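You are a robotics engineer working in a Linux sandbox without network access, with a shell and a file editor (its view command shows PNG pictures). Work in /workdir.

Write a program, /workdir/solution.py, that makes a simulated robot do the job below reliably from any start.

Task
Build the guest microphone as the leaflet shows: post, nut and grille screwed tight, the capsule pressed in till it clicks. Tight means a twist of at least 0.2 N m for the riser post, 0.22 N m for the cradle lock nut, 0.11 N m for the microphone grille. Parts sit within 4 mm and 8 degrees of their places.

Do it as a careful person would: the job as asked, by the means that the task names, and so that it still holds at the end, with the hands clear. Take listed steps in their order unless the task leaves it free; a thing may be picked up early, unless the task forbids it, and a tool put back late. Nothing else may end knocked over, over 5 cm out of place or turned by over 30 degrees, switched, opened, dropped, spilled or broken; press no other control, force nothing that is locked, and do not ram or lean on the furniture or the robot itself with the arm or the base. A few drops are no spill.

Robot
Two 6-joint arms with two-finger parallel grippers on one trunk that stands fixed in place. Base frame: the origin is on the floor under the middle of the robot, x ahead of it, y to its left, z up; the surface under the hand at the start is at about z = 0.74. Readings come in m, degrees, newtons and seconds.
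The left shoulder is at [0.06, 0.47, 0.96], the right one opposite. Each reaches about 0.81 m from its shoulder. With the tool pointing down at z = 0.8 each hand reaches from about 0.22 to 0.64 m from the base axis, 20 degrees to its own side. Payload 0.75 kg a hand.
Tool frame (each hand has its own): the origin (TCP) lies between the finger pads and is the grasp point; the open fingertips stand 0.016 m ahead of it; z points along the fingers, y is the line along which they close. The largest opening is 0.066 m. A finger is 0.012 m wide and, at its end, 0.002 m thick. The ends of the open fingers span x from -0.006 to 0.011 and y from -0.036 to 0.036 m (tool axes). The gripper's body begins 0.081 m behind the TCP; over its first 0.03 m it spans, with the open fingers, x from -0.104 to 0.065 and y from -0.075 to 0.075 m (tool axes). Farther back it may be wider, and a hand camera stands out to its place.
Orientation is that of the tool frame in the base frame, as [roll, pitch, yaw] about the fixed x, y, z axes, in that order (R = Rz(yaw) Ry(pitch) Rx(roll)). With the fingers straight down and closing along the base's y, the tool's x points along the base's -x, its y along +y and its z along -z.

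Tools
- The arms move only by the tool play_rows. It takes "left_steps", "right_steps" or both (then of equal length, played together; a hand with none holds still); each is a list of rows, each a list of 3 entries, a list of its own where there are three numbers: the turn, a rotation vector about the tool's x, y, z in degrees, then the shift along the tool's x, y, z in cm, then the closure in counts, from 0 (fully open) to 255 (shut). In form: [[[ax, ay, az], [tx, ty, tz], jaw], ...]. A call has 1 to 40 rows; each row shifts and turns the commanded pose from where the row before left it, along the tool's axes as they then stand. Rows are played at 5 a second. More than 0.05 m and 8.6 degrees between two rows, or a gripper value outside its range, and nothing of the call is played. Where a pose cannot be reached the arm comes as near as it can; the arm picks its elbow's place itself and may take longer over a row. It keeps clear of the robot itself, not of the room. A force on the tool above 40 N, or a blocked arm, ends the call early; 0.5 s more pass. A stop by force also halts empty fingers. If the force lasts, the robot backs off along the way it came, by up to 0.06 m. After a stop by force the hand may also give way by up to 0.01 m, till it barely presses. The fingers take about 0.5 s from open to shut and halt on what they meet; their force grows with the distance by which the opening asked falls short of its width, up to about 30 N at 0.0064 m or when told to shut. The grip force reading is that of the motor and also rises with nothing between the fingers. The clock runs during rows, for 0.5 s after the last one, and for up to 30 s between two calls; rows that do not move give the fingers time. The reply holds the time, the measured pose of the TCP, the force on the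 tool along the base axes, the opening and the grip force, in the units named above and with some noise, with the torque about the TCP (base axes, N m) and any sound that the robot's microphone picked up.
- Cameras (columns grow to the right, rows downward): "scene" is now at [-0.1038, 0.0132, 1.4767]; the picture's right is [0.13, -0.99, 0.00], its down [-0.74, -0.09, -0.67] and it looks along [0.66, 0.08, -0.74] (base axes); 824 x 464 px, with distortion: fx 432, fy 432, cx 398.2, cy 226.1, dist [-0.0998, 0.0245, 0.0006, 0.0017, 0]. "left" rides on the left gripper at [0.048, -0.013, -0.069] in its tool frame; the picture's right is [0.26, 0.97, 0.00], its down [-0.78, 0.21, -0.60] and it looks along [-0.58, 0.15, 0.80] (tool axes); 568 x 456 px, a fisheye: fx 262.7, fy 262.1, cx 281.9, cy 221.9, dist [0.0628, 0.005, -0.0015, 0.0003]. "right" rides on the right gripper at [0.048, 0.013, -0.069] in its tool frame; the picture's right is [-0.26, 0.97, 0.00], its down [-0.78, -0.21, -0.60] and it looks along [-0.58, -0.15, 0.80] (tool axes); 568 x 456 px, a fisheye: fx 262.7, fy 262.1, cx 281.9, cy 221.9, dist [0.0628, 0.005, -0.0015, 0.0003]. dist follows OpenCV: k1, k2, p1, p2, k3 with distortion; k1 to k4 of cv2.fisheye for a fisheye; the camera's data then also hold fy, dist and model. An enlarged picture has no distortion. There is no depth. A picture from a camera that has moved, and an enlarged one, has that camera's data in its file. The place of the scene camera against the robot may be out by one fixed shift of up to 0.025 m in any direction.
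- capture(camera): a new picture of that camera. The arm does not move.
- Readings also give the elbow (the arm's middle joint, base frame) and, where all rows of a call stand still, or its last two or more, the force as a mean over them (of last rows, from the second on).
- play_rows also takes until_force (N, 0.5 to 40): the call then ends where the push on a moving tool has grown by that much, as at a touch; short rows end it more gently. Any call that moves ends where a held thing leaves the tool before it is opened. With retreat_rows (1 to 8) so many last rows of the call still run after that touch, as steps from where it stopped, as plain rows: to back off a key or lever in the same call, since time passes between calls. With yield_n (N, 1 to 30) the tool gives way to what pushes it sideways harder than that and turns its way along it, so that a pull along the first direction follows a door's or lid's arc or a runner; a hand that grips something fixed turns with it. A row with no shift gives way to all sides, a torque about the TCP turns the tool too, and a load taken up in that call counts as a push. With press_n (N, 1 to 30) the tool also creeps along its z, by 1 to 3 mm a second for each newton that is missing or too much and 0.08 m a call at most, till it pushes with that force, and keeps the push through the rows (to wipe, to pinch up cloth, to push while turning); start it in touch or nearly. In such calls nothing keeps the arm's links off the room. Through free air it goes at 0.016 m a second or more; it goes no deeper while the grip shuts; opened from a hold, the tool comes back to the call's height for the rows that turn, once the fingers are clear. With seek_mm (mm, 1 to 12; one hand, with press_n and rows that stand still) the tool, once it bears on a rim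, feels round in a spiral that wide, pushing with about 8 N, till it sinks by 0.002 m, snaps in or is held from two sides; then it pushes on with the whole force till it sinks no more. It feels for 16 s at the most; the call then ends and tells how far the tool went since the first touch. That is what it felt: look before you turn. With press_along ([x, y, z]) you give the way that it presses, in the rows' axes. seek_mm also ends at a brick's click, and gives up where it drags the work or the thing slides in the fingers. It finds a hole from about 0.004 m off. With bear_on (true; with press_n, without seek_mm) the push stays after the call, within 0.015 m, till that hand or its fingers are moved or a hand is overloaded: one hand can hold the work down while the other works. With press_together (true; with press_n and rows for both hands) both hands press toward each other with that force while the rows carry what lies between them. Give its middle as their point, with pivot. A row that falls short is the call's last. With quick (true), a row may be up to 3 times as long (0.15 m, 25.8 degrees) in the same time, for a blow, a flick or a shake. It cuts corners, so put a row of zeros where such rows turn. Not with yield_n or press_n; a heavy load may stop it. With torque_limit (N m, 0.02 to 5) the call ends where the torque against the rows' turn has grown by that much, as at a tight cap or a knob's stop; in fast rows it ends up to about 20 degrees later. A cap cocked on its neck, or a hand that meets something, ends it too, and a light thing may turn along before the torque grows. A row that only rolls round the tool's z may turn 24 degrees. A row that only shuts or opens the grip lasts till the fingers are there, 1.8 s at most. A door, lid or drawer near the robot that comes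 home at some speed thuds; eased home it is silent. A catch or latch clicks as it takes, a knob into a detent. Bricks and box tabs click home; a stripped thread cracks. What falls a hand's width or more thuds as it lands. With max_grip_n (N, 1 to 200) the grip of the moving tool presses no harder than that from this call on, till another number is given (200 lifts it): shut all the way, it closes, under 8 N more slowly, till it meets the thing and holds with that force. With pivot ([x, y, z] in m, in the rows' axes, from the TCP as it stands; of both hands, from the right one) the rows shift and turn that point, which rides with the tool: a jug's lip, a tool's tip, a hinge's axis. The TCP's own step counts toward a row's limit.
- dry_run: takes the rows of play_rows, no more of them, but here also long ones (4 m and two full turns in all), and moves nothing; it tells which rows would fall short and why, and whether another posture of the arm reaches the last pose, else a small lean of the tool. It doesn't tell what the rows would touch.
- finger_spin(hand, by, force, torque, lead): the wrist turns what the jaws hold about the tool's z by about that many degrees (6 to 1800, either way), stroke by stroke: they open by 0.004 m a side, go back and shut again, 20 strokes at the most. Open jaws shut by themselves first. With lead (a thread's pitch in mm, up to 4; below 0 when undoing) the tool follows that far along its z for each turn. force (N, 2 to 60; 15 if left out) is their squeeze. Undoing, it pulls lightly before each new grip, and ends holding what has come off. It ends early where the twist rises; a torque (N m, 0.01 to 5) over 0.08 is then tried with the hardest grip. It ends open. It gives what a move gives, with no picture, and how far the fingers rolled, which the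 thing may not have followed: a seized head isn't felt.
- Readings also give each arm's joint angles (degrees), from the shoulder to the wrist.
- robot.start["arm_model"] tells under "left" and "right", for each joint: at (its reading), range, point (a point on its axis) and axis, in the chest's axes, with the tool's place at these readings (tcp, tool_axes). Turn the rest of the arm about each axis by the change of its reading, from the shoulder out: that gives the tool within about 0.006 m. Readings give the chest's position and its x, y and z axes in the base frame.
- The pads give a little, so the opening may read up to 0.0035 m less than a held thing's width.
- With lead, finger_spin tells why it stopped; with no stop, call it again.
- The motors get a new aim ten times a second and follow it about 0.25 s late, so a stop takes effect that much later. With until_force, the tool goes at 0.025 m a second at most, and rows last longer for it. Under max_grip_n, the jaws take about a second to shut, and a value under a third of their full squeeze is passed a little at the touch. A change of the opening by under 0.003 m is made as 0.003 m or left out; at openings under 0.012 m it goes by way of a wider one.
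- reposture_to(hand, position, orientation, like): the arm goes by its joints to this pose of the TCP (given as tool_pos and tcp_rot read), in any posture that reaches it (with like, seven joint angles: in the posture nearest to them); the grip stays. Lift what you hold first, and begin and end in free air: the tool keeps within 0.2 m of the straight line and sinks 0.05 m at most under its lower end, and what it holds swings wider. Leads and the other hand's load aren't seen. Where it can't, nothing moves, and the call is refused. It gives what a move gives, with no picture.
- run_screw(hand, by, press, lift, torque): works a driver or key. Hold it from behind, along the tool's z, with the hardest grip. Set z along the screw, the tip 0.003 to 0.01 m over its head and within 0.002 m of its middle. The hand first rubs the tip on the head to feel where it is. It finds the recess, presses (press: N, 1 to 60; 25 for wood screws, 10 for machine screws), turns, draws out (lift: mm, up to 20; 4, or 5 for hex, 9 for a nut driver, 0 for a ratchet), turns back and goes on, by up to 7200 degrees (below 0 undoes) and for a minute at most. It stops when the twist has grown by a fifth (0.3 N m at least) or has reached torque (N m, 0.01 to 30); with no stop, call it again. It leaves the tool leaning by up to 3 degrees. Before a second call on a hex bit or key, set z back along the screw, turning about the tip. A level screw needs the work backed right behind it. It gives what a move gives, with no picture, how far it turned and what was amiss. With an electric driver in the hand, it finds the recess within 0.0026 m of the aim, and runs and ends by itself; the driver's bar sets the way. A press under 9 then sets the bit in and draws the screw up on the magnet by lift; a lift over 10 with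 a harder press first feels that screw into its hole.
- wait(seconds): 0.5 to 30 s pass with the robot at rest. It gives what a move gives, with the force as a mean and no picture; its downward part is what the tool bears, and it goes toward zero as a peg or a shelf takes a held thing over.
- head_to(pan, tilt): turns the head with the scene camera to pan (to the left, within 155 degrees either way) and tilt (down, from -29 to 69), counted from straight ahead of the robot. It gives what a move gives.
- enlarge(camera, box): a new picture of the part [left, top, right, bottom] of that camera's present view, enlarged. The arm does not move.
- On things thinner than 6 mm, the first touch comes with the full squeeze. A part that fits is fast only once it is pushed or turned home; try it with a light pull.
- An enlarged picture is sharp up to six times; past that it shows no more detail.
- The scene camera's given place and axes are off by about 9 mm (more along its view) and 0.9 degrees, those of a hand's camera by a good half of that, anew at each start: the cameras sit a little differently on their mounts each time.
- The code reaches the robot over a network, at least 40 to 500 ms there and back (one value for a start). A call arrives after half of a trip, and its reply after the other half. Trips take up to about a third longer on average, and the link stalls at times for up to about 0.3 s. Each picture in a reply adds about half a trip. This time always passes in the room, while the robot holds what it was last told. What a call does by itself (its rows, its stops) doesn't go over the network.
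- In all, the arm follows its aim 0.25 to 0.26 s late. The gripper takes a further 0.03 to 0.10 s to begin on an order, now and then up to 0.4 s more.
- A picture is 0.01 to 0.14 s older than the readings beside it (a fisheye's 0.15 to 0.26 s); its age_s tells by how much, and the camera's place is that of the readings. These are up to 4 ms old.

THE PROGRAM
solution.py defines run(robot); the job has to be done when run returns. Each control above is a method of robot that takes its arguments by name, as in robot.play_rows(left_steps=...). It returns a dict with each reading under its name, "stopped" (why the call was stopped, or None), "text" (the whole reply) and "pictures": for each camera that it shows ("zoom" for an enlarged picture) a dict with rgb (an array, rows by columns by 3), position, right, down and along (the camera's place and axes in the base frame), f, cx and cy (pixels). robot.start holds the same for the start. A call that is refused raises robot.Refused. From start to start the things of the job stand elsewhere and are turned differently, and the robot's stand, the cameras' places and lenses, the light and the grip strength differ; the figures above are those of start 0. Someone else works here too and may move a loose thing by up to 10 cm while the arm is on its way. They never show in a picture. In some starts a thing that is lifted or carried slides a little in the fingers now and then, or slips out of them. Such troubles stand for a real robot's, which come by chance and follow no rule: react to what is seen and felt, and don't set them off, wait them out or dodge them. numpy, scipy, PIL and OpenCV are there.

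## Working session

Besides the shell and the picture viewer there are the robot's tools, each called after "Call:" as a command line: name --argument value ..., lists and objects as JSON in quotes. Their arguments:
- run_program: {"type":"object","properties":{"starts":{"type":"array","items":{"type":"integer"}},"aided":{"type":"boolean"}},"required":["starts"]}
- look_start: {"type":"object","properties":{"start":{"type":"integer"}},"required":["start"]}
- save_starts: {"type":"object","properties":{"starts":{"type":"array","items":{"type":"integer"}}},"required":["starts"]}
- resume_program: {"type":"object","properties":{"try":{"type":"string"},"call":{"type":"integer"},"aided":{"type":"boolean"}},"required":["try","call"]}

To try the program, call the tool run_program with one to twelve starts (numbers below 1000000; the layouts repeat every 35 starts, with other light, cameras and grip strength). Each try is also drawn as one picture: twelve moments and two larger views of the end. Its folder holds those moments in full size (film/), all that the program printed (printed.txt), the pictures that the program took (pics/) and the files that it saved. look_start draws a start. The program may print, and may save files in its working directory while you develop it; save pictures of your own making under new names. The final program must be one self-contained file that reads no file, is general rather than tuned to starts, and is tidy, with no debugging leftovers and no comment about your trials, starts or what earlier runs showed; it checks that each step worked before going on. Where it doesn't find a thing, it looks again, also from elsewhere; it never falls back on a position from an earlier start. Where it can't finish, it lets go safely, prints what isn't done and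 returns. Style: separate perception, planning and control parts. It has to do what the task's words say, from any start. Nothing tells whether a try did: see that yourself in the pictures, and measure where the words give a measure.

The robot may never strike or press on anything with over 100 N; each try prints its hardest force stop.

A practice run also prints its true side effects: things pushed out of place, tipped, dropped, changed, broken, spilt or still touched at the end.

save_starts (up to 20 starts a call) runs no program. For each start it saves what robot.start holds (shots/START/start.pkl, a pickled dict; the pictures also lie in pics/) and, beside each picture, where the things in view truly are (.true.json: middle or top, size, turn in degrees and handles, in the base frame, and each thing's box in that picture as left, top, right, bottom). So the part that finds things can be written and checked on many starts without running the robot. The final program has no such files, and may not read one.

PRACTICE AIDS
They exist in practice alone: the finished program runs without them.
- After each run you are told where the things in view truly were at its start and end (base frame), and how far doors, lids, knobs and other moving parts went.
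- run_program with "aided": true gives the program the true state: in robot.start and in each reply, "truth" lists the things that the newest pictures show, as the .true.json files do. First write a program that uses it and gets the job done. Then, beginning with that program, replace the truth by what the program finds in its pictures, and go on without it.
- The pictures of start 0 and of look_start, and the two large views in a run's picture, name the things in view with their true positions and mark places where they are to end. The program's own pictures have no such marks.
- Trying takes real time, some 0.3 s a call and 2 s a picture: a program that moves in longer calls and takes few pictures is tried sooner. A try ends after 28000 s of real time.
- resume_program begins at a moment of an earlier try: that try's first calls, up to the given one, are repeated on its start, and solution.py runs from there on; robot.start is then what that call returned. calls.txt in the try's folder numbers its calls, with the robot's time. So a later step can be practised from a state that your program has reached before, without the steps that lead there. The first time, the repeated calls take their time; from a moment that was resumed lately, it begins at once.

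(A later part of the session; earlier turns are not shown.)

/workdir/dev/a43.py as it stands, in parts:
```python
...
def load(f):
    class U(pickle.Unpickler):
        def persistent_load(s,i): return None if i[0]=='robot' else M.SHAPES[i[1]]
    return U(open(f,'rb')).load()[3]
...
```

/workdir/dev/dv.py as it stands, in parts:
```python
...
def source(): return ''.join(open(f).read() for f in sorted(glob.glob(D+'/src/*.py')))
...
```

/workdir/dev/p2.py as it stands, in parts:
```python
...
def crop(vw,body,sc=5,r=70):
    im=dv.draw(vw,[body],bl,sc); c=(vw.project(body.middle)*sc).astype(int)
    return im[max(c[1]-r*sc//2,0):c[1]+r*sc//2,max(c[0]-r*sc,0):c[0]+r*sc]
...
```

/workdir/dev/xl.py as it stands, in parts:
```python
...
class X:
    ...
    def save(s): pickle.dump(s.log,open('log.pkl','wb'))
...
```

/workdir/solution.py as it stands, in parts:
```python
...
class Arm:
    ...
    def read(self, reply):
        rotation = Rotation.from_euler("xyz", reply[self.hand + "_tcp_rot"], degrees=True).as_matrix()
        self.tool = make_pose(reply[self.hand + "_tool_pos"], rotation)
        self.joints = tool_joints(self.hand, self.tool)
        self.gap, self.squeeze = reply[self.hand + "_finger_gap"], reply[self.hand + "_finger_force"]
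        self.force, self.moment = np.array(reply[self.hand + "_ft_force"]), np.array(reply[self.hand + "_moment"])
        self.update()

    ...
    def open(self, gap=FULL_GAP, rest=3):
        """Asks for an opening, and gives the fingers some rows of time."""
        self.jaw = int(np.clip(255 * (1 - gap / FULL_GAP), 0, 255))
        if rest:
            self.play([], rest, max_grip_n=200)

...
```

```bash
cd /workdir/dev; while pgrep -f "mock.py 7" >/dev/null; do sleep 3; done; tail -n 4 m1.txt | cut -c1-300; cp -r src src_048; python -c "
import ast;s=open('/workdir/solution.py').read();ast.parse(s);import dv;print(s==dv.source(), 'PATIENCE = 4800' in s)"
```

```text
== 7 sim 1927 calls 895 cpu 119
  washer:l-35/35c1.3 >l-35/35c1.4 | post:l-65/25c1.5 >l-65/65c0.6 orbl35/100e57 Hl orbr55/60e56 | cradle:l-40/40c1.3 >l-40/40c1.1 | nut:l45/25c1.2 >l45/45c0.8 orbl35/100e55 swr15/15c0.9 Hr orbl35/60e69 swr55/55c0.9 orbl35/60e69 swr15/15c0.9 Hr orbl35/60e69 | bush:l45/45c0.9 >l45/45c1.1 pressbush | b
 
True True
```

Call:
run_program --starts '[105,108,111,114,117,120,123,126,129,132,135,138]' --aided false

```text
start 105: the program ran to its end; ended at 2950 s after 1424 calls; force stops 0; side effects: none; picture: runs/048_start105/film.png
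truly, at the start (base frame, m): red damping washer middle [0.467, 0.282, 0.754], turned -101.0 degrees; grey shock cradle middle [0.373, 0.347, 0.759], turned -112.0 degrees; red cradle bush middle [0.475, 0.356, 0.762], turned -175.0 degrees; microphone barrel middle [0.403, -0.179, 0.809], turned -28.0 degrees; teal station flag middle [0.623, -0.22, 0.766], turned -54.0 degrees; yellow marker ring middle [0.315, -0.266, 0.755], turned -127.0 degrees; foam windscreen middle [0.398, 0.197, 0.776], turned -53.0 degrees; riser post middle [0.602, 0.375, 0.761], turned -10.0 degrees; cradle lock nut middle [0.481, 0.187, 0.756], turned 100.0 degrees; microphone capsule middle [0.358, -0.088, 0.761], turned 98.0 degrees; microphone grille middle [0.505, -0.322, 0.774], turned 142.0 degrees; cast microphone foot middle [0.505, 0.035, 0.772], turned -90.0 degrees; beige parts board middle [0.465, 0.035, 0.76], turned -90.0 degrees
truly, at the end (base frame, m): red damping washer middle [0.503, 0.039, 0.778], turned -89.0 degrees; grey shock cradle middle [0.504, 0.035, 0.848], turned -92.0 degrees; red cradle bush middle [0.501, -0.016, 0.853], turned -96.0 degrees; microphone barrel middle [0.501, -0.016, 0.87], turned -109.0 degrees; teal station flag middle [0.501, -0.016, 0.889], turned 0.0 degrees; yellow marker ring middle [0.501, -0.016, 0.91], turned -163.0 degrees; foam windscreen middle [0.501, -0.015, 0.956], turned 35.0 degrees; riser post middle [0.503, 0.039, 0.823], turned 138.0 degrees; cradle lock nut middle [0.503, 0.039, 0.856], turned 95.0 degrees; microphone grille middle [0.501, -0.016, 0.943], turned -175.0 degrees
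Trying again: the nut is not where it was thought to be.
The microphone is built.

start 108: the program ran to its end; ended at 2064 s after 1169 calls; force stops 0; side effects: none; picture: runs/048_start108/film.png
truly, at the start (base frame, m): red damping washer middle [0.592, 0.325, 0.754], turned 85.0 degrees; grey shock cradle middle [0.409, 0.447, 0.759], turned 17.0 degrees; red cradle bush middle [0.546, 0.418, 0.762], turned -26.0 degrees; microphone barrel middle [0.389, 0.118, 0.809], turned 109.0 degrees; teal station flag middle [0.632, 0.13, 0.765], turned -151.0 degrees; yellow marker ring middle [0.296, -0.238, 0.752], turned 144.0 degrees; foam windscreen middle [0.521, 0.254, 0.776], turned -65.0 degrees; riser post middle [0.489, 0.345, 0.761], turned -47.0 degrees; cradle lock nut middle [0.598, 0.271, 0.756], turned 94.0 degrees; microphone capsule middle [0.664, -0.088, 0.752], turned 147.0 degrees; microphone grille middle [0.594, -0.282, 0.774], turned -152.0 degrees; beige parts board middle [0.465, 0.085, 0.76], turned -90.0 degrees; cast microphone foot middle [0.505, 0.085, 0.772], turned -90.0 degrees; microphone leaflet middle [0.844, 0.387, 0.873], turned -78.0 degrees
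truly, at the end (base frame, m): red damping washer middle [0.503, 0.087, 0.778], turned -33.0 degrees; grey shock cradle middle [0.504, 0.083, 0.848], turned -93.0 degrees; red cradle bush middle [0.501, 0.031, 0.853], turned -157.0 degrees; microphone barrel middle [0.501, 0.032, 0.87], turned 176.0 degrees; teal station flag middle [0.501, 0.031, 0.889], turned -94.0 degrees; yellow marker ring middle [0.501, 0.032, 0.91], turned 47.0 degrees; foam windscreen middle [0.503, 0.032, 0.956], turned -83.0 degrees; riser post middle [0.503, 0.088, 0.823], turned 84.0 degrees; cradle lock nut middle [0.503, 0.088, 0.856], turned -30.0 degrees; microphone grille middle [0.501, 0.032, 0.943], turned -52.0 degrees
Trying again: the fingers have not closed on the flag.
Trying again: the flag is not where it was thought to be.
The microphone is built.

start 111: the program ran to its end; ended at 3088 s after 1470 calls; force stops 0; side effects: none; picture: runs/048_start111/film.png
truly, at the start (base frame, m): red damping washer middle [0.592, 0.199, 0.754], turned 70.0 degrees; grey shock cradle middle [0.366, 0.266, 0.759], turned 93.0 degrees; red cradle bush middle [0.566, 0.284, 0.762], turned -174.0 degrees; microphone barrel middle [0.558, -0.301, 0.809], turned -113.0 degrees; teal station flag middle [0.3, -0.032, 0.765], turned -165.0 degrees; yellow marker ring middle [0.394, -0.004, 0.755], turned 98.0 degrees; foam windscreen middle [0.496, 0.131, 0.776], turned -105.0 degrees; riser post middle [0.45, 0.282, 0.761], turned -81.0 degrees; cradle lock nut middle [0.448, 0.212, 0.756], turned 39.0 degrees; microphone capsule middle [0.377, -0.094, 0.762], turned 39.0 degrees; microphone grille middle [0.619, -0.276, 0.774], turned -3.0 degrees; cast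 microphone foot middle [0.505, -0.015, 0.772], turned -90.0 degrees; beige parts board middle [0.465, -0.015, 0.76], turned -90.0 degrees
truly, at the end (base frame, m): red damping washer middle [0.508, -0.013, 0.778], turned -15.0 degrees; grey shock cradle middle [0.508, -0.017, 0.848], turned -90.0 degrees; red cradle bush middle [0.509, -0.068, 0.853], turned 90.0 degrees; microphone barrel middle [0.509, -0.068, 0.87], turned -87.0 degrees; teal station flag middle [0.51, -0.067, 0.889], turned 0.0 degrees; yellow marker ring middle [0.51, -0.068, 0.91], turned 19.0 degrees; foam windscreen middle [0.509, -0.068, 0.956], turned -107.0 degrees; riser post middle [0.509, -0.014, 0.823], turned -175.0 degrees; cradle lock nut middle [0.509, -0.014, 0.856], turned 32.0 degrees; microphone grille middle [0.509, -0.068, 0.943], turned -58.0 degrees
Trying again: the fingers do not get round the post.
Trying again: the post is not where it was thought to be.
Trying again: the bush is not seen in the hand.
The microphone is built.

start 114: the program ran to its end; ended at 2503 s after 1097 calls; force stops 0; side effects: none; picture: runs/048_start114/film.png
truly, at the start (base frame, m): red damping washer middle [0.486, 0.234, 0.754], turned 88.0 degrees; grey shock cradle middle [0.436, 0.35, 0.759], turned 101.0 degrees; red cradle bush middle [0.601, 0.273, 0.762], turned -170.0 degrees; microphone barrel middle [0.583, -0.29, 0.809], turned -16.0 degrees; teal station flag middle [0.495, 0.155, 0.766], turned -74.0 degrees; yellow marker ring middle [0.325, 0.065, 0.755], turned -88.0 degrees; foam windscreen middle [0.556, 0.4, 0.776], turned 65.0 degrees; riser post middle [0.388, 0.22, 0.761], turned -138.0 degrees; cradle lock nut middle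 [0.615, 0.329, 0.756], turned 8.0 degrees; microphone capsule middle [0.412, -0.187, 0.761], turned -62.0 degrees; microphone grille middle [0.35, -0.196, 0.774], turned -21.0 degrees; beige parts board middle [0.465, 0.035, 0.76], turned -90.0 degrees; cast microphone foot middle [0.505, 0.035, 0.772], turned -90.0 degrees
truly, at the end (base frame, m): red damping washer middle [0.506, 0.036, 0.778], turned -17.0 degrees; grey shock cradle middle [0.506, 0.032, 0.848], turned -92.0 degrees; red cradle bush middle [0.505, -0.02, 0.853], turned 85.0 degrees; microphone barrel middle [0.505, -0.019, 0.87], turned 70.0 degrees; teal station flag middle [0.505, -0.018, 0.889], turned -95.0 degrees; yellow marker ring middle [0.505, -0.019, 0.91], turned -54.0 degrees; foam windscreen middle [0.505, -0.02, 0.956], turned -55.0 degrees; riser post middle [0.506, 0.037, 0.823], turned 75.0 degrees; cradle lock nut middle [0.506, 0.037, 0.856], turned -42.0 degrees; microphone grille middle [0.505, -0.019, 0.943], turned -55.0 degrees
The microphone is built.

start 117: the program ran to its end; ended at 2798 s after 1289 calls; force stops 0; side effects: none; picture: runs/048_start117/film.png
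truly, at the start (base frame, m): red damping washer middle [0.506, 0.346, 0.754], turned -55.0 degrees; grey shock cradle middle [0.413, 0.235, 0.759], turned -127.0 degrees; red cradle bush middle [0.591, 0.398, 0.762], turned -104.0 degrees; microphone barrel middle [0.542, -0.335, 0.809], turned -170.0 degrees; teal station flag middle [0.637, -0.324, 0.766], turned 172.0 degrees; yellow marker ring middle [0.475, -0.154, 0.755], turned -74.0 degrees; foam windscreen middle [0.654, 0.182, 0.776], turned -52.0 degrees; riser post middle [0.509, 0.286, 0.761], turned -114.0 degrees; cradle lock nut middle [0.674, 0.327, 0.756], turned -98.0 degrees; microphone capsule middle [0.33, -0.156, 0.752], turned 180.0 degrees; microphone grille middle [0.465, -0.347, 0.774], turned 73.0 degrees; beige parts board middle [0.515, 0.035, 0.76], turned -90.0 degrees; cast microphone foot middle [0.555, 0.035, 0.772], turned -90.0 degrees
truly, at the end (base frame, m): red damping washer middle [0.557, 0.033, 0.778], turned 9.0 degrees; grey shock cradle middle [0.557, 0.029, 0.848], turned -91.0 degrees; red cradle bush middle [0.555, -0.023, 0.853], turned 149.0 degrees; microphone barrel middle [0.555, -0.023, 0.87], turned -153.0 degrees; teal station flag middle [0.554, -0.022, 0.889], turned 180.0 degrees; yellow marker ring middle [0.555, -0.023, 0.91], turned 17.0 degrees; foam windscreen middle [0.555, -0.022, 0.956], turned -61.0 degrees; riser post middle [0.556, 0.033, 0.823], turned 121.0 degrees; cradle lock nut middle [0.556, 0.033, 0.856], turned 127.0 degrees; microphone grille middle [0.555, -0.023, 0.943], turned 119.0 degrees
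The microphone is built.

start 120: the program ran to its end; ended at 2074 s after 1109 calls; force stops 0; side effects: none; picture: runs/048_start120/film.png
truly, at the start (base frame, m): red damping washer middle [0.535, 0.312, 0.754], turned -155.0 degrees; grey shock cradle middle [0.456, 0.436, 0.759], turned -71.0 degrees; red cradle bush middle [0.625, 0.447, 0.762], turned -17.0 degrees; microphone barrel middle [0.389, -0.234, 0.809], turned 163.0 degrees; teal station flag middle [0.609, -0.312, 0.766], turned 81.0 degrees; yellow marker ring middle [0.443, 0.152, 0.755], turned 0.0 degrees; foam windscreen middle [0.667, 0.215, 0.776], turned -82.0 degrees; riser post middle [0.422, 0.236, 0.761], turned -121.0 degrees; cradle lock nut middle [0.642, 0.323, 0.756], turned 94.0 degrees; microphone capsule middle [0.399, -0.158, 0.761], turned 176.0 degrees; microphone grille middle [0.522, -0.048, 0.774], turned 165.0 degrees; beige parts board middle [0.515, 0.085, 0.76], turned -90.0 degrees; cast microphone foot middle [0.555, 0.085, 0.772], turned -90.0 degrees
truly, at the end (base frame, m): red damping washer middle [0.554, 0.089, 0.778], turned 112.0 degrees; grey shock cradle middle [0.554, 0.085, 0.848], turned -89.0 degrees; red cradle bush middle [0.556, 0.033, 0.853], turned 9.0 degrees; microphone barrel middle [0.556, 0.033, 0.87], turned 123.0 degrees; teal station flag middle [0.556, 0.032, 0.889], turned 91.0 degrees; yellow marker ring middle [0.556, 0.033, 0.91], turned -9.0 degrees; foam windscreen middle [0.556, 0.032, 0.956], turned -131.0 degrees; riser post middle [0.554, 0.09, 0.823], turned 48.0 degrees; cradle lock nut middle [0.554, 0.09, 0.856], turned -9.0 degrees; microphone grille middle [0.556, 0.033, 0.943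], turned 168.0 degrees
Trying again: the washer left the left hand.
The microphone is built.

start 123: the program ran to its end; ended at 2394 s after 1187 calls; force stops 0; side effects: none; picture: runs/048_start123/film.png
truly, at the start (base frame, m): red damping washer middle [0.484, 0.212, 0.754], turned 131.0 degrees; grey shock cradle middle [0.374, 0.387, 0.759], turned -61.0 degrees; red cradle bush middle [0.375, 0.259, 0.762], turned 60.0 degrees; microphone barrel middle [0.446, -0.239, 0.809], turned 102.0 degrees; teal station flag middle [0.307, -0.097, 0.766], turned -109.0 degrees; yellow marker ring middle [0.467, -0.15, 0.755], turned 140.0 degrees; foam windscreen middle [0.505, 0.39, 0.776], turned 49.0 degrees; riser post middle [0.438, 0.271, 0.761], turned 103.0 degrees; cradle lock nut middle [0.562, 0.294, 0.756], turned 129.0 degrees; microphone capsule middle [0.46, -0.089, 0.761], turned -56.0 degrees; microphone grille middle [0.389, -0.363, 0.774], turned 34.0 degrees; beige parts board middle [0.465, 0.035, 0.76], turned -90.0 degrees; cast microphone foot middle [0.505, 0.035, 0.772], turned -90.0 degrees
truly, at the end (base frame, m): red damping washer middle [0.507, 0.037, 0.778], turned -29.0 degrees; grey shock cradle middle [0.507, 0.033, 0.848], turned -89.0 degrees; red cradle bush middle [0.507, -0.019, 0.853], turned -49.0 degrees; microphone barrel middle [0.507, -0.018, 0.87], turned -167.0 degrees; teal station flag middle [0.508, -0.018, 0.889], turned -87.0 degrees; yellow marker ring middle [0.507, -0.018, 0.91], turned 153.0 degrees; foam windscreen middle [0.507, -0.018, 0.956], turned -75.0 degrees; riser post middle [0.506, 0.038, 0.823], turned 179.0 degrees; cradle lock nut middle [0.506, 0.038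, 0.856], turned -25.0 degrees; microphone grille middle [0.507, -0.018, 0.943], turned 166.0 degrees
Trying again: the post left the left hand.
The microphone is built.

start 126: the program ran to its end; ended at 2804 s after 1532 calls; force stops 0; side effects: none; picture: runs/048_start126/film.png
truly, at the start (base frame, m): red damping washer middle [0.435, 0.065, 0.754], turned -90.0 degrees; grey shock cradle middle [0.651, 0.198, 0.759], turned 73.0 degrees; red cradle bush middle [0.547, 0.291, 0.762], turned -172.0 degrees; microphone barrel middle [0.751, -0.237, 0.759], turned -104.0 degrees; teal station flag middle [0.422, -0.154, 0.766], turned 83.0 degrees; yellow marker ring middle [0.387, -0.032, 0.755], turned -40.0 degrees; foam windscreen middle [0.563, 0.1, 0.776], turned 81.0 degrees; riser post middle [0.468, 0.13, 0.761], turned 137.0 degrees; cradle lock nut middle [0.515, 0.211, 0.756], turned -92.0 degrees; microphone capsule middle [0.559, -0.425, 0.762], turned 71.0 degrees; microphone grille middle [0.361, -0.306, 0.774], turned -2.0 degrees; beige parts board middle [0.515, -0.065, 0.76], turned -90.0 degrees; cast microphone foot middle [0.555, -0.065, 0.772], turned -90.0 degrees
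truly, at the end (base frame, m): red damping washer middle [0.553, -0.061, 0.778], turned -56.0 degrees; grey shock cradle middle [0.552, -0.066, 0.848], turned -91.0 degrees; red cradle bush middle [0.551, -0.117, 0.853], turned 95.0 degrees; microphone barrel middle [0.551, -0.116, 0.87], turned -76.0 degrees; teal station flag middle [0.551, -0.116, 0.889], turned 90.0 degrees; yellow marker ring middle [0.551, -0.116, 0.91], turned -133.0 degrees; foam windscreen middle [0.551, -0.117, 0.956], turned 26.0 degrees; riser post middle [0.552, -0.062, 0.823], turned 118.0 degrees; cradle lock nut middle [0.552, -0.062, 0.856], turned 154.0 degrees; microphone grille middle [0.551, -0.116, 0.943], turned -32.0 degrees
The microphone is built.

start 129: the program ran to its end; ended at 2615 s after 1341 calls; force stops 0; side effects: none; picture: runs/048_start129/film.png
truly, at the start (base frame, m): red damping washer middle [0.373, 0.239, 0.754], turned -60.0 degrees; grey shock cradle middle [0.421, 0.306, 0.759], turned 2.0 degrees; red cradle bush middle [0.613, 0.34, 0.762], turned -136.0 degrees; microphone barrel middle [0.615, -0.081, 0.809], turned -114.0 degrees; teal station flag middle [0.331, -0.057, 0.766], turned -50.0 degrees; yellow marker ring middle [0.401, -0.097, 0.755], turned 94.0 degrees; foam windscreen middle [0.405, 0.405, 0.776], turned 154.0 degrees; riser post middle [0.466, 0.393, 0.761], turned -107.0 degrees; cradle lock nut middle [0.535, 0.202, 0.756], turned 37.0 degrees; microphone capsule middle [0.451, -0.338, 0.761], turned -138.0 degrees; microphone grille middle [0.575, -0.357, 0.774], turned 4.0 degrees; beige parts board middle [0.465, 0.035, 0.76], turned -90.0 degrees; cast microphone foot middle [0.505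, 0.035, 0.772], turned -90.0 degrees
truly, at the end (base frame, m): red damping washer middle [0.506, 0.033, 0.778], turned 162.0 degrees; grey shock cradle middle [0.507, 0.03, 0.848], turned -92.0 degrees; red cradle bush middle [0.504, -0.022, 0.853], turned -96.0 degrees; microphone barrel middle [0.504, -0.022, 0.87], turned -162.0 degrees; teal station flag middle [0.505, -0.022, 0.889], turned -89.0 degrees; yellow marker ring middle [0.505, -0.022, 0.91], turned -165.0 degrees; foam windscreen middle [0.504, -0.022, 0.956], turned -5.0 degrees; riser post middle [0.506, 0.034, 0.823], turned 97.0 degrees; cradle lock nut middle [0.506, 0.034, 0.856], turned 4.0 degrees; microphone grille middle [0.504, -0.022, 0.943], turned 116.0 degrees
The microphone is built.

start 132: the program ran to its end; ended at 2914 s after 1572 calls; force stops 0; side effects: none; picture: runs/048_start132/film.png
truly, at the start (base frame, m): red damping washer middle [0.394, 0.119, 0.754], turned 115.0 degrees; grey shock cradle middle [0.395, 0.332, 0.759], turned -49.0 degrees; red cradle bush middle [0.596, 0.276, 0.762], turned -109.0 degrees; microphone barrel middle [0.493, -0.251, 0.809], turned 85.0 degrees; teal station flag middle [0.327, -0.118, 0.766], turned 11.0 degrees; yellow marker ring middle [0.594, -0.248, 0.755], turned -162.0 degrees; foam windscreen middle [0.61, 0.141, 0.776], turned 5.0 degrees; riser post middle [0.442, 0.207, 0.761], turned -102.0 degrees; cradle lock nut middle [0.601, 0.35, 0.756], turned -123.0 degrees; microphone capsule middle [0.513, -0.133, 0.761], turned 166.0 degrees; microphone grille middle [0.355, -0.362, 0.774], turned -79.0 degrees; beige parts board middle [0.465, -0.015, 0.76], turned -90.0 degrees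; cast microphone foot middle [0.505, -0.015, 0.772], turned -90.0 degrees
truly, at the end (base frame, m): red damping washer middle [0.507, -0.015, 0.778], turned 60.0 degrees; grey shock cradle middle [0.507, -0.02, 0.848], turned -90.0 degrees; red cradle bush middle [0.508, -0.071, 0.853], turned 157.0 degrees; microphone barrel middle [0.508, -0.071, 0.87], turned 175.0 degrees; teal station flag middle [0.509, -0.072, 0.889], turned -91.0 degrees; yellow marker ring middle [0.508, -0.071, 0.91], turned -179.0 degrees; foam windscreen middle [0.508, -0.072, 0.956], turned -15.0 degrees; riser post middle [0.508, -0.015, 0.823], turned 90.0 degrees; cradle lock nut middle [0.508, -0.015, 0.856], turned 176.0 degrees; microphone grille middle [0.508, -0.071, 0.943], turned 126.0 degrees
Trying again: the washer left the left hand.
The microphone is built.

start 135: the program ran to its end; ended at 2550 s after 1402 calls; force stops 0; side effects: none; picture: runs/048_start135/film.png
truly, at the start (base frame, m): red damping washer middle [0.428, 0.075, 0.754], turned 127.0 degrees; grey shock cradle middle [0.444, 0.216, 0.759], turned 157.0 degrees; red cradle bush middle [0.533, 0.069, 0.762], turned -44.0 degrees; microphone barrel middle [0.608, -0.388, 0.809], turned 25.0 degrees; teal station flag middle [0.412, -0.286, 0.766], turned -106.0 degrees; yellow marker ring middle [0.345, -0.031, 0.752], turned -129.0 degrees; foam windscreen middle [0.665, 0.15, 0.776], turned 176.0 degrees; riser post middle [0.66, 0.233, 0.761], turned -93.0 degrees; cradle lock nut middle [0.469, 0.301, 0.756], turned -79.0 degrees; microphone capsule middle [0.633, -0.301, 0.761], turned 2.0 degrees; microphone grille middle [0.546, -0.459, 0.774], turned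 -101.0 degrees; beige parts board middle [0.515, -0.065, 0.76], turned -90.0 degrees; cast microphone foot middle [0.555, -0.065, 0.772], turned -90.0 degrees
truly, at the end (base frame, m): red damping washer middle [0.556, -0.061, 0.778], turned 145.0 degrees; grey shock cradle middle [0.557, -0.064, 0.848], turned -88.0 degrees; red cradle bush middle [0.56, -0.115, 0.853], turned 2.0 degrees; microphone barrel middle [0.56, -0.114, 0.87], turned -40.0 degrees; teal station flag middle [0.56, -0.114, 0.889], turned -88.0 degrees; yellow marker ring middle [0.56, -0.115, 0.91], turned 49.0 degrees; foam windscreen middle [0.56, -0.114, 0.956], turned -161.0 degrees; riser post middle [0.557, -0.061, 0.823], turned 67.0 degrees; cradle lock nut middle [0.557, -0.061, 0.856], turned -87.0 degrees; microphone grille middle [0.56, -0.114, 0.943], turned -86.0 degrees
Trying again: the nut left the left hand.
Trying again: the windscreen left the left hand.
The microphone is built.

start 138: the program ran to its end; ended at 2234 s after 1188 calls; force stops 0; side effects: none; picture: runs/048_start138/film.png
truly, at the start (base frame, m): red damping washer middle [0.486, 0.237, 0.754], turned 78.0 degrees; grey shock cradle middle [0.369, 0.205, 0.759], turned -107.0 degrees; red cradle bush middle [0.455, 0.362, 0.762], turned -180.0 degrees; microphone barrel middle [0.377, -0.442, 0.758], turned -179.0 degrees; teal station flag middle [0.334, -0.31, 0.766], turned 78.0 degrees; yellow marker ring middle [0.601, -0.23, 0.755], turned -15.0 degrees; foam windscreen middle [0.575, 0.17, 0.776], turned -90.0 degrees; riser post middle [0.457, 0.291, 0.761], turned -167.0 degrees; cradle lock nut middle [0.618, 0.325, 0.756], turned -51.0 degrees;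 microphone capsule middle [0.4, 0.001, 0.761], turned -136.0 degrees; microphone grille middle [0.362, -0.168, 0.774], turned 140.0 degrees; cast microphone foot middle [0.505, 0.035, 0.772], turned -90.0 degrees; beige parts board middle [0.465, 0.035, 0.76], turned -90.0 degrees
truly, at the end (base frame, m): red damping washer middle [0.505, 0.038, 0.778], turned -8.0 degrees; grey shock cradle middle [0.506, 0.033, 0.848], turned -89.0 degrees; red cradle bush middle [0.506, -0.018, 0.853], turned 161.0 degrees; microphone barrel middle [0.507, -0.018, 0.87], turned 10.0 degrees; teal station flag middle [0.507, -0.018, 0.889], turned -1.0 degrees; yellow marker ring middle [0.506, -0.018, 0.91], turned 4.0 degrees; foam windscreen middle [0.508, -0.019, 0.956], turned -98.0 degrees; riser post middle [0.505, 0.038, 0.823], turned 44.0 degrees; cradle lock nut middle [0.505, 0.038, 0.856], turned -91.0 degrees; microphone grille middle [0.507, -0.018, 0.943], turned 40.0 degrees
The microphone is built.
```

```bash
cd /workdir; for r in runs/048_*; do cmp -s solution.py $r/solution.py && echo -n "same " || echo -n "DIFF "; done; echo; ls runs/048_start105 runs/048_start105/film; head -5 runs/048_start105/calls.txt | cut -c1-300; for r in runs/048_*; do echo "$r: $(grep -ciE 'click|snap' $r/calls.txt) $(grep -ciE 'crack|thud' $r/calls.txt) | $(tr '\n' ' ' < $r/printed.txt)"; done; python - <<'E'
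from PIL import Image
import glob
for f in sorted(glob.glob('/workdir/runs/048_start105/film/*'))[-3:]+['/workdir/runs/048_start105/film.png']: print(f,Image.open(f).size)
E
```

```text
same same same same same same same same same same same same 
runs/048_start105:
calls.txt
film
film.png
pics
printed.txt
solution.py

runs/048_start105/film:
00_0s.png
01_79s.png
02_142s.png
03_291s.png
04_454s.png
05_780s.png
06_967s.png
07_1323s.png
08_1636s.png
09_2239s.png
10_2630s.png
11_2950s.png
1 2.3 s play_rows
2 5.6 s play_rows
3 7.0 s head_to
4 8.3 s wait
5 8.7 s capture
runs/048_start105: 0 0 | Trying again: the nut is not where it was thought to be. The microphone is built. 
runs/048_start108: 0 0 | Trying again: the fingers have not closed on the flag. Trying again: the flag is not where it was thought to be. The microphone is built. 
runs/048_start111: 0 0 | Trying again: the fingers do not get round the post. Trying again: the post is not where it was thought to be. Trying again: the bush is not seen in the hand. The microphone is built. 
runs/048_start114: 0 0 | The microphone is built. 
runs/048_start117: 0 0 | The microphone is built. 
runs/048_start120: 0 0 | Trying again: the washer left the left hand. The microphone is built. 
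runs/048_start123: 0 0 | Trying again: the post left the left hand. The microphone is built. 
runs/048_start126: 0 0 | The microphone is built. 
runs/048_start129: 0 0 | The microphone is built. 
runs/048_start132: 0 0 | Trying again: the washer left the left hand. The microphone is built. 
runs/048_start135: 0 0 | Trying again: the nut left the left hand. Trying again: the windscreen left the left hand. The microphone is built. 
runs/048_start138: 0 0 | The microphone is built. 
/workdir/runs/048_start105/film/09_2239s.png (640, 400)
/workdir/runs/048_start105/film/10_2630s.png (640, 400)
/workdir/runs/048_start105/film/11_2950s.png (640, 400)
/workdir/runs/048_start105/film.png (1280, 1000)
```

View /workdir/runs/048_start135/film.png

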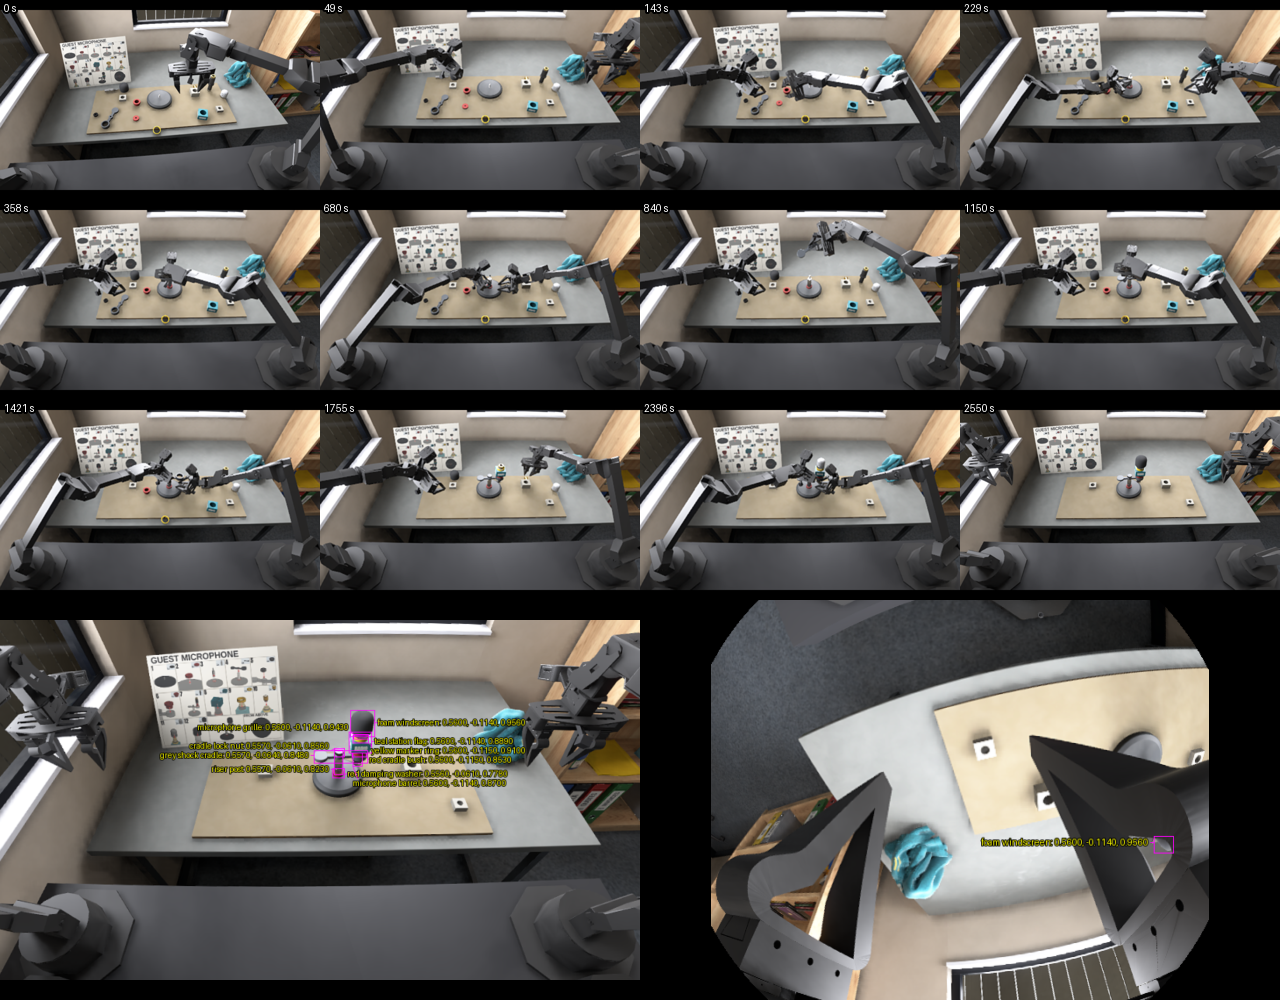

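```bash
cd /workdir; python - <<'E'
from PIL import Image, ImageDraw
import glob, numpy as np
runs=sorted(glob.glob('runs/048_*'))
G=Image.new('RGB',(4*420,3*330))
for i,r in enumerate(runs):
    im=Image.open(sorted(glob.glob(r+'/film/*'))[-1]).convert('RGB').crop((140,50,500,333)).resize((420,330),Image.LANCZOS)
    ImageDraw.Draw(im).text((4,4),r[-3:],fill=(255,255,0)); G.paste(im,(i%4*420,i//4*330))
G.save('dev/v/ends048.png')
# post xy, barrel xy, windscreen xy, cradle yaw, flag yaw (mm, degrees), as reported
T={105:(503,39,501,-16,501,-15,-92,0),108:(503,88,501,32,503,32,-93,-94),111:(509,-14,509,-68,509,-68,-90,0),114:(506,37,505,-19,505,-20,-92,-95),
117:(556,33,555,-23,555,-22,-91,180),120:(554,90,556,33,556,32,-89,91),123:(506,38,507,-18,507,-18,-89,-87),126:(552,-62,551,-116,551,-117,-91,90),
129:(506,34,504,-22,504,-22,-92,-89),132:(508,-15,508,-71,508,-72,-90,-91),135:(557,-61,560,-114,560,-114,-88,-88),138:(505,38,507,-18,508,-19,-89,-1)}
for s,(px,py,bx,by,wx,wy,c,f) in T.items():
    print(s,'barrel off %.1f'%np.hypot(bx-px,by-py+56),'windscreen off %.1f'%np.hypot(wx-px,wy-py+56),'cradle',c+90,'flag',(f+45)%90-45)
E
grep -h "^press capsule\|click" runs/047_*/dbg.txt | cut -c1-120 | sort | uniq -c | sort -rn | head -8; sed -n '/def tighten/,/def swivel/p' dev/src/m_fitter.py | head -120
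```

```text
105 barrel off 2.2 windscreen off 2.8 cradle -2 flag 0
108 barrel off 2.0 windscreen off 0.0 cradle -3 flag -4
111 barrel off 2.0 windscreen off 2.0 cradle 0 flag 0
114 barrel off 1.0 windscreen off 1.4 cradle -2 flag -5
117 barrel off 1.0 windscreen off 1.4 cradle -1 flag 0
120 barrel off 2.2 windscreen off 2.8 cradle 1 flag 1
123 barrel off 1.0 windscreen off 1.0 cradle 1 flag 3
126 barrel off 2.2 windscreen off 1.4 cradle -1 flag 0
129 barrel off 2.0 windscreen off 2.0 cradle -2 flag 1
132 barrel off 0.0 windscreen off 1.0 cradle 0 flag -1
135 barrel off 4.2 windscreen off 4.2 cradle 2 flag 2
138 barrel off 2.0 windscreen off 3.2 cradle 1 flag -1
      1 press capsule 0 [969 t2039]
      1 press capsule 0 [932 t2032]
      1 press capsule 0 [914 t1624]
      1 press capsule 0 [901 t1550]
      1 press capsule 0 [881 t1717]
      1 press capsule 0 [866 t1654]
      1 press capsule 0 [858 t1813]
      1 press capsule 0 [1243 t2649]
    def tighten(self, name, force, times):
        """Turns a part by its flats till it has stood still, and forced the fingers open, some times in a row.

        The squeeze on the flats limits the twist to about one and a half times what is asked for.
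        """
        grip, stalls, lift = TIGHT_GRIPS[name], 0, 0.0
        orbit = self.take_steadied_orbit(name, grip, 7.5 * MM, 60)
        arm, heading = orbit.arm, orbit.first
        for _ in range(12 + 2 * times):
            point = self.on_axis(name, grip.heights[0] + lift)
            self.take_hold(orbit, point, heading, force)
            if arm.gap < grip.width - 3 * MM or lift > 3.5 * MM:
                raise Trouble(f"the fingers have not closed on the {name}")
            if arm.gap > grip.width + 3 * MM:
                lift, end = lift + MM, heading
            else:
                end, forced, carried = self.tug(orbit, point, heading, 2 if name == "post" else 0)
                stalls, heading = 0 if carried else stalls + forced, orbit.square_to(end + 16 * forced)
            if stalls == times:
                self.let_go(arm, orbit.opening)
                if self.other(arm).steadying:
                    self.let_go(self.other(arm), FOOTHOLD_GAP)
                return
            self.go_back(orbit, point + lift * UP, end, heading)
            self.measure(arm, name)
        raise Trouble(f"the {name} does not come tight")

    def tug(self, orbit, point, heading, push):
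        """One stroke in small steps, which ends where the fingers are forced off the flats.

        Returns the heading at its end, whether they were, and whether the part has gone along for a good way.
        """
        arm, gaps = orbit.arm, [orbit.arm.gap]
        for start, heading in orbit.steps(heading, 5):
            arm.follow(orbit.arc(point, start, heading), 0.5, learn=0, push=push)
            gaps.append(arm.gap)
            if abs(gaps[-1] - gaps[-2]) > 2 * MM:
                return heading, False, False
            if gaps[-1] > min(gaps) + 0.7 * MM:
                break
        return heading, gaps[-1] > min(gaps) + 0.7 * MM, sum(gap < min(gaps) + 0.4 * MM for gap in gaps) > 5

    def loosen(self, name):
        """Undoes a tight part by about a quarter of a turn."""
        grip = TIGHT_GRIPS[name]
        orbit = self.take_orbit(name, grip, 7.5 * MM, 60)
        point = self.on_axis(name, grip.heights[0])
        for _ in range(2):
            self.go_back(orbit, point, orbit.first, orbit.last)
            self.take_hold(orbit, point, orbit.last, FIRM)
            orbit.arm.follow(orbit.arc(point, orbit.last, orbit.first), 0.4, learn=0)
        self.let_go(orbit.arm, orbit.opening)

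    def wring(self, name):
        """Turns a round part on in small steps against the other hand, till both feel a tight thread in two grips."""
        grip, proofs = TIGHT_GRIPS[name], 0
        orbit = self.take_orbit(name, grip, 10 * MM, 70)
        arm, holder = orbit.arm, self.other(orbit.arm)
        for _ in range(int(6 + 450 / orbit.span)):
            point, felt, tight = self.on_axis(name, grip.heights[0]), [], False
            idle = holder.torque(point)
            self.take_hold(orbit, point, orbit.first, SNUG)
            for start, end in orbit.steps(orbit.first, 3.5):
                arm.follow(orbit.arc(point, start, end), 0.5, learn=0, push=2)
                felt.append(min(idle - holder.torque(point), arm.twist(point) + 0.05))
                tight = felt[-1] > 0.19 or sum(twist > 0.145 for twist in felt) > min(orbit.span / 8 - 1, 3)
                if tight:
                    break
            proofs = proofs + 1 if tight else 0
            if proofs == 2:
                self.let_go(arm, orbit.opening)
                return
            self.go_back(orbit, point, end, orbit.first)
            self.measure(arm, name)
        raise Trouble(f"the {name} does not come tight")

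    def hold_foot(self, arm, pose):
        """Bears down on the foot with two fingertips, so that it neither slides nor turns."""
        self.stand_by(self.other(arm))
        arm.open(FOOTHOLD_GAP, rest=2)
        self.travel(arm, arm.model.joints(shifted(pose, 0.02 * UP)))
        self.sight.locate(arm)
        for height in (10 * MM, 3 * MM):
            arm.glide(shifted(pose, height * UP), learn=0.7)
        arm.steadying = True
        for push in range(4, 25, 4):
            arm.glide(pose, learn=0, push=push, rest=2)
            if arm.force[2] > 13:
                break

    def hold_barrel(self, name, spare):
        """Takes the barrel by its tail, so that the other hand has room to turn a part. Returns the arm that holds it."""
        barrel, tail, opening = self.world["barrel"], TAIL_GRIP.heights[0] * UP, TAIL_GRIP.width + 12 * MM
        planned, options = apply(barrel.pose, tail), []
        for arm, pose in plan_holds(self.rooms("barrel").values(), planned, opening)[:32:4]:
            room = self.room(self.other(arm), name, joints=arm.model.joints(pose))
            with contextlib.suppress(Cramped):
                options.append((self.best_orbit(name, TIGHT_GRIPS[name], spare, 50, [room]).span, arm, pose))
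                if options[-1][0] > 49:
                    break
        if not options:
            raise Cramped(f"no hand has room to hold the barrel while the {name} is turned", planned)
        _, arm, pose = max(options, key=lambda option: option[0])
        self.stand_by(self.other(arm))
        self.approach(arm, pose, opening)
        self.sight.examine(arm, barrel, self.world.play()[barrel], ROCKING)
        self.close_in(arm, shifted(pose, apply(barrel.pose, tail) - planned))
        arm.shut()
        if abs(arm.gap - TAIL_GRIP.width) > 3.5 * MM:
            raise Trouble("the fingers have not closed on the barrel")
        arm.steadying = True
        return arm

    def take_to_swivel(self, name, turn, leans=LEANS):
        """Closes a hand on a part that is built in, to turn it by an angle or a share of it. Returns both."""
        body = self.world[name]
        kinds = [kind for kind in grasp_kinds(name, SWIVEL_GRIPS) if kind[2] in leans]
        start = Stand(self.rooms(), name, body.pose, 0.02)
        for limit in (50, 30, 15):
            turn = np.clip(turn, -limit, limit)
```

View /workdir/dev/v/ends048.png

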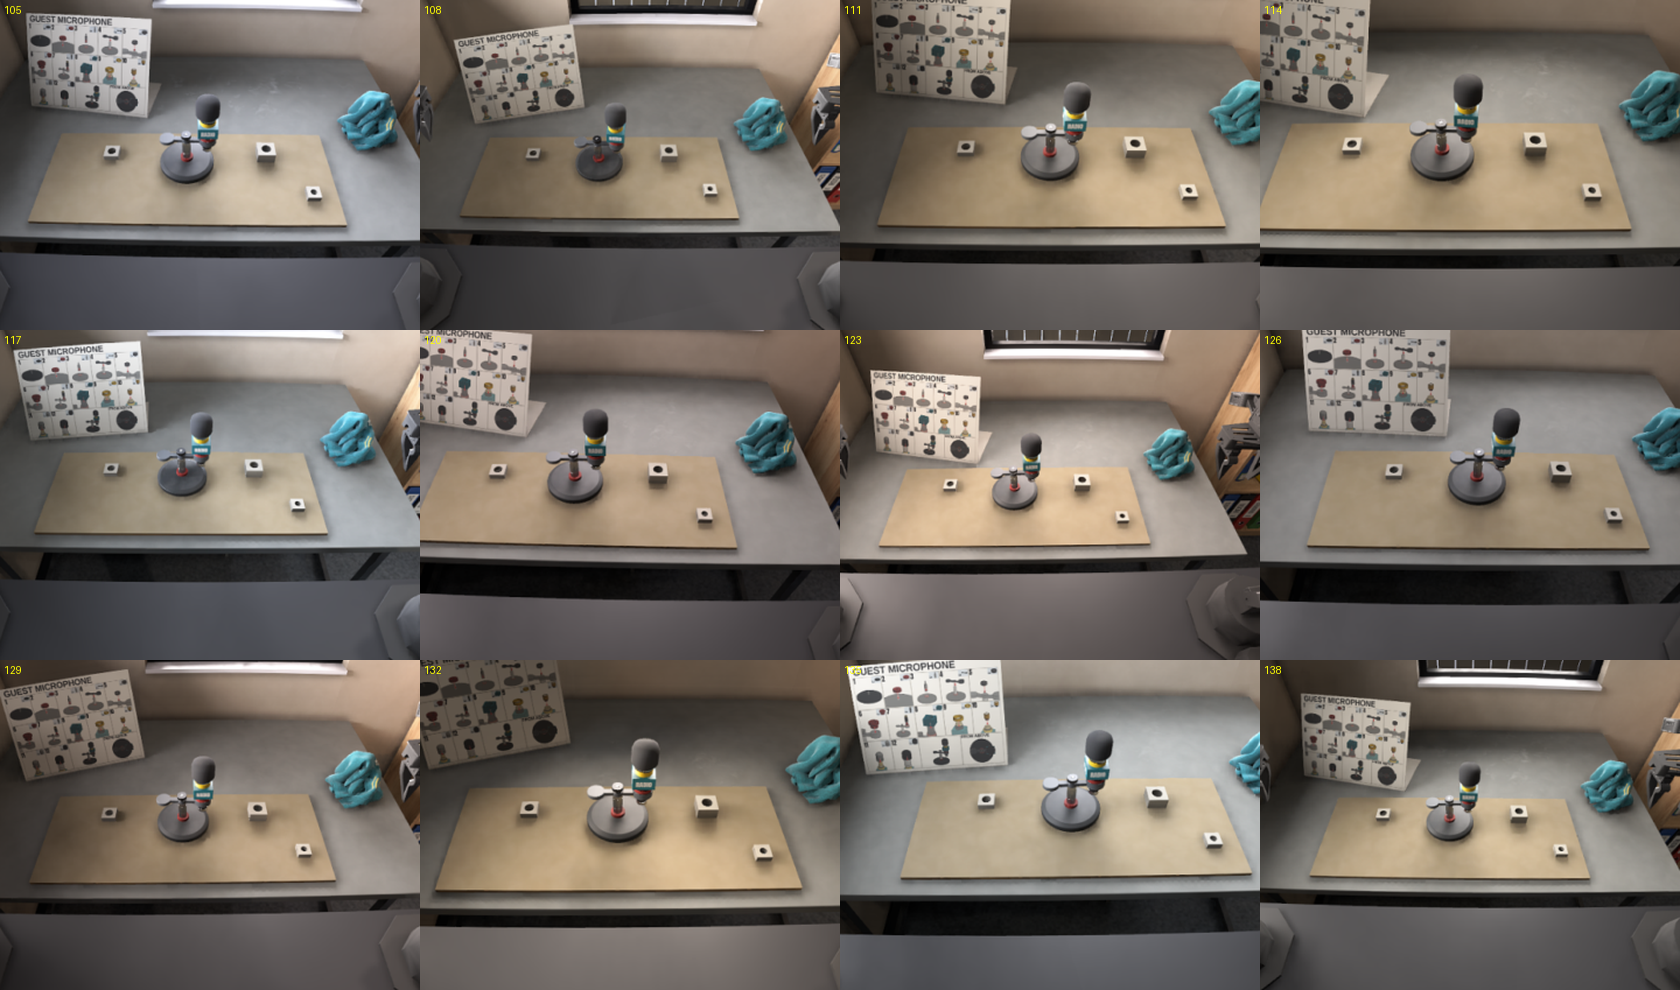

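View /workdir/start0/pics/000_scene.png

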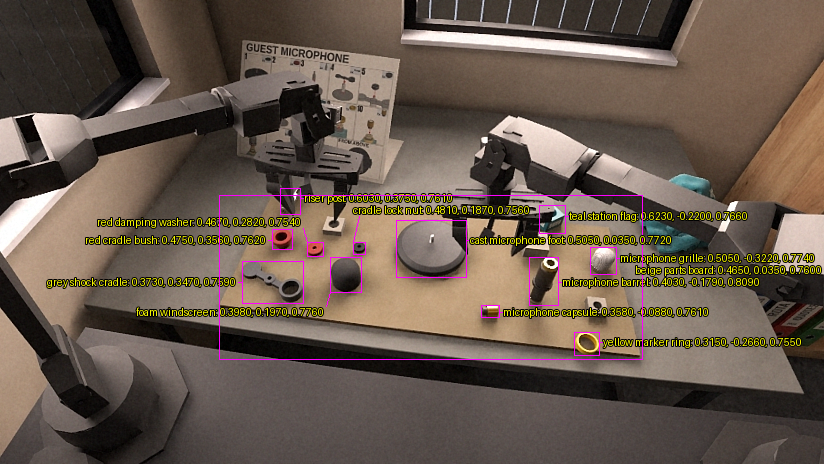

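```bash
cd /workdir; python - <<'E'
import json,glob
f=sorted(glob.glob('shots/0/pics/000_scene.true.json'))[0]
d=json.load(open(f)); print(list(d))
for t in d['things']:
    if 'foot' in t['name'] or 'board' in t['name'] or 'barrel' in t['name']: print(t)
print({k:v for k,v in d.items() if k!='things'})
print(sorted({k for t in d['things'] for k in t}))
E
sed -n 409,427p solution.py
```

```text
['time_s', 'things']
{'name': 'microphone barrel', 'centre': [0.403, -0.179, 0.809], 'size': [0.037, 0.037, 0.118], 'yaw': -29.0, 'tilt': 0, 'foot_top_z': [0.75, 0.868], 'box': [529, 257, 558, 305]}
{'name': 'beige parts board', 'centre': [0.465, 0.035, 0.76], 'size': [0.8, 0.32, 0.04], 'yaw': -90.0, 'tilt': 0, 'foot_top_z': [0.74, 0.78], 'box': [219, 195, 642, 359]}
{'name': 'cast microphone foot', 'centre': [0.505, 0.035, 0.772], 'size': [0.15, 0.15, 0.044], 'yaw': -90.0, 'tilt': 0, 'foot_top_z': [0.75, 0.794], 'box': [396, 220, 466, 277]}
{'time_s': 0.0}
['box', 'centre', 'foot_top_z', 'name', 'size', 'tilt', 'yaw']
# The parts in the order of the leaflet.
PARTS = {
    "washer": Part("foot", (0, 0, 23.5), (11, 9), 20.5),
    "post": Part("foot", (0, 0, 32.5), (8, 56), 11.5, stop=5.5),
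    "cradle": Part("post", (0, 0, 56), (9, 11), 25),
    "nut": Part("post", (0, 0, 67), (9, 13), 14, stop=8),
    "bush": Part("cradle", (56, 0, 2), (17, 25), 16, slides=True),
    "barrel": Part("bush", (0, 0, -29), (10, 118), 54),
    "flag": Part("barrel", (0, 0, 62), (22, 32), 56, 46.3),
    "ring": Part("barrel", (0, 0, 94), (18.5, 11), 24, 14.3),
    "capsule": Part("barrel", (0, 0, 109.2), (0, 29), 8.8, stop=1.6),
    "grille": Part("barrel", (0, 0, 108.3), (0, 47), 29.9, 9.7, stop=3.3),
    "windscreen": Part("grille", (0, 0, 11.6), (12, 49.5), 36, 28, slides=True),
}
PITCH = 1.25 * MM
CRADLE_YAW = -90.0

# The parts whose turn about their axis matters, with the angle after which they look the same.
PERIODS = {"cradle": 360, "flag": 90}
```

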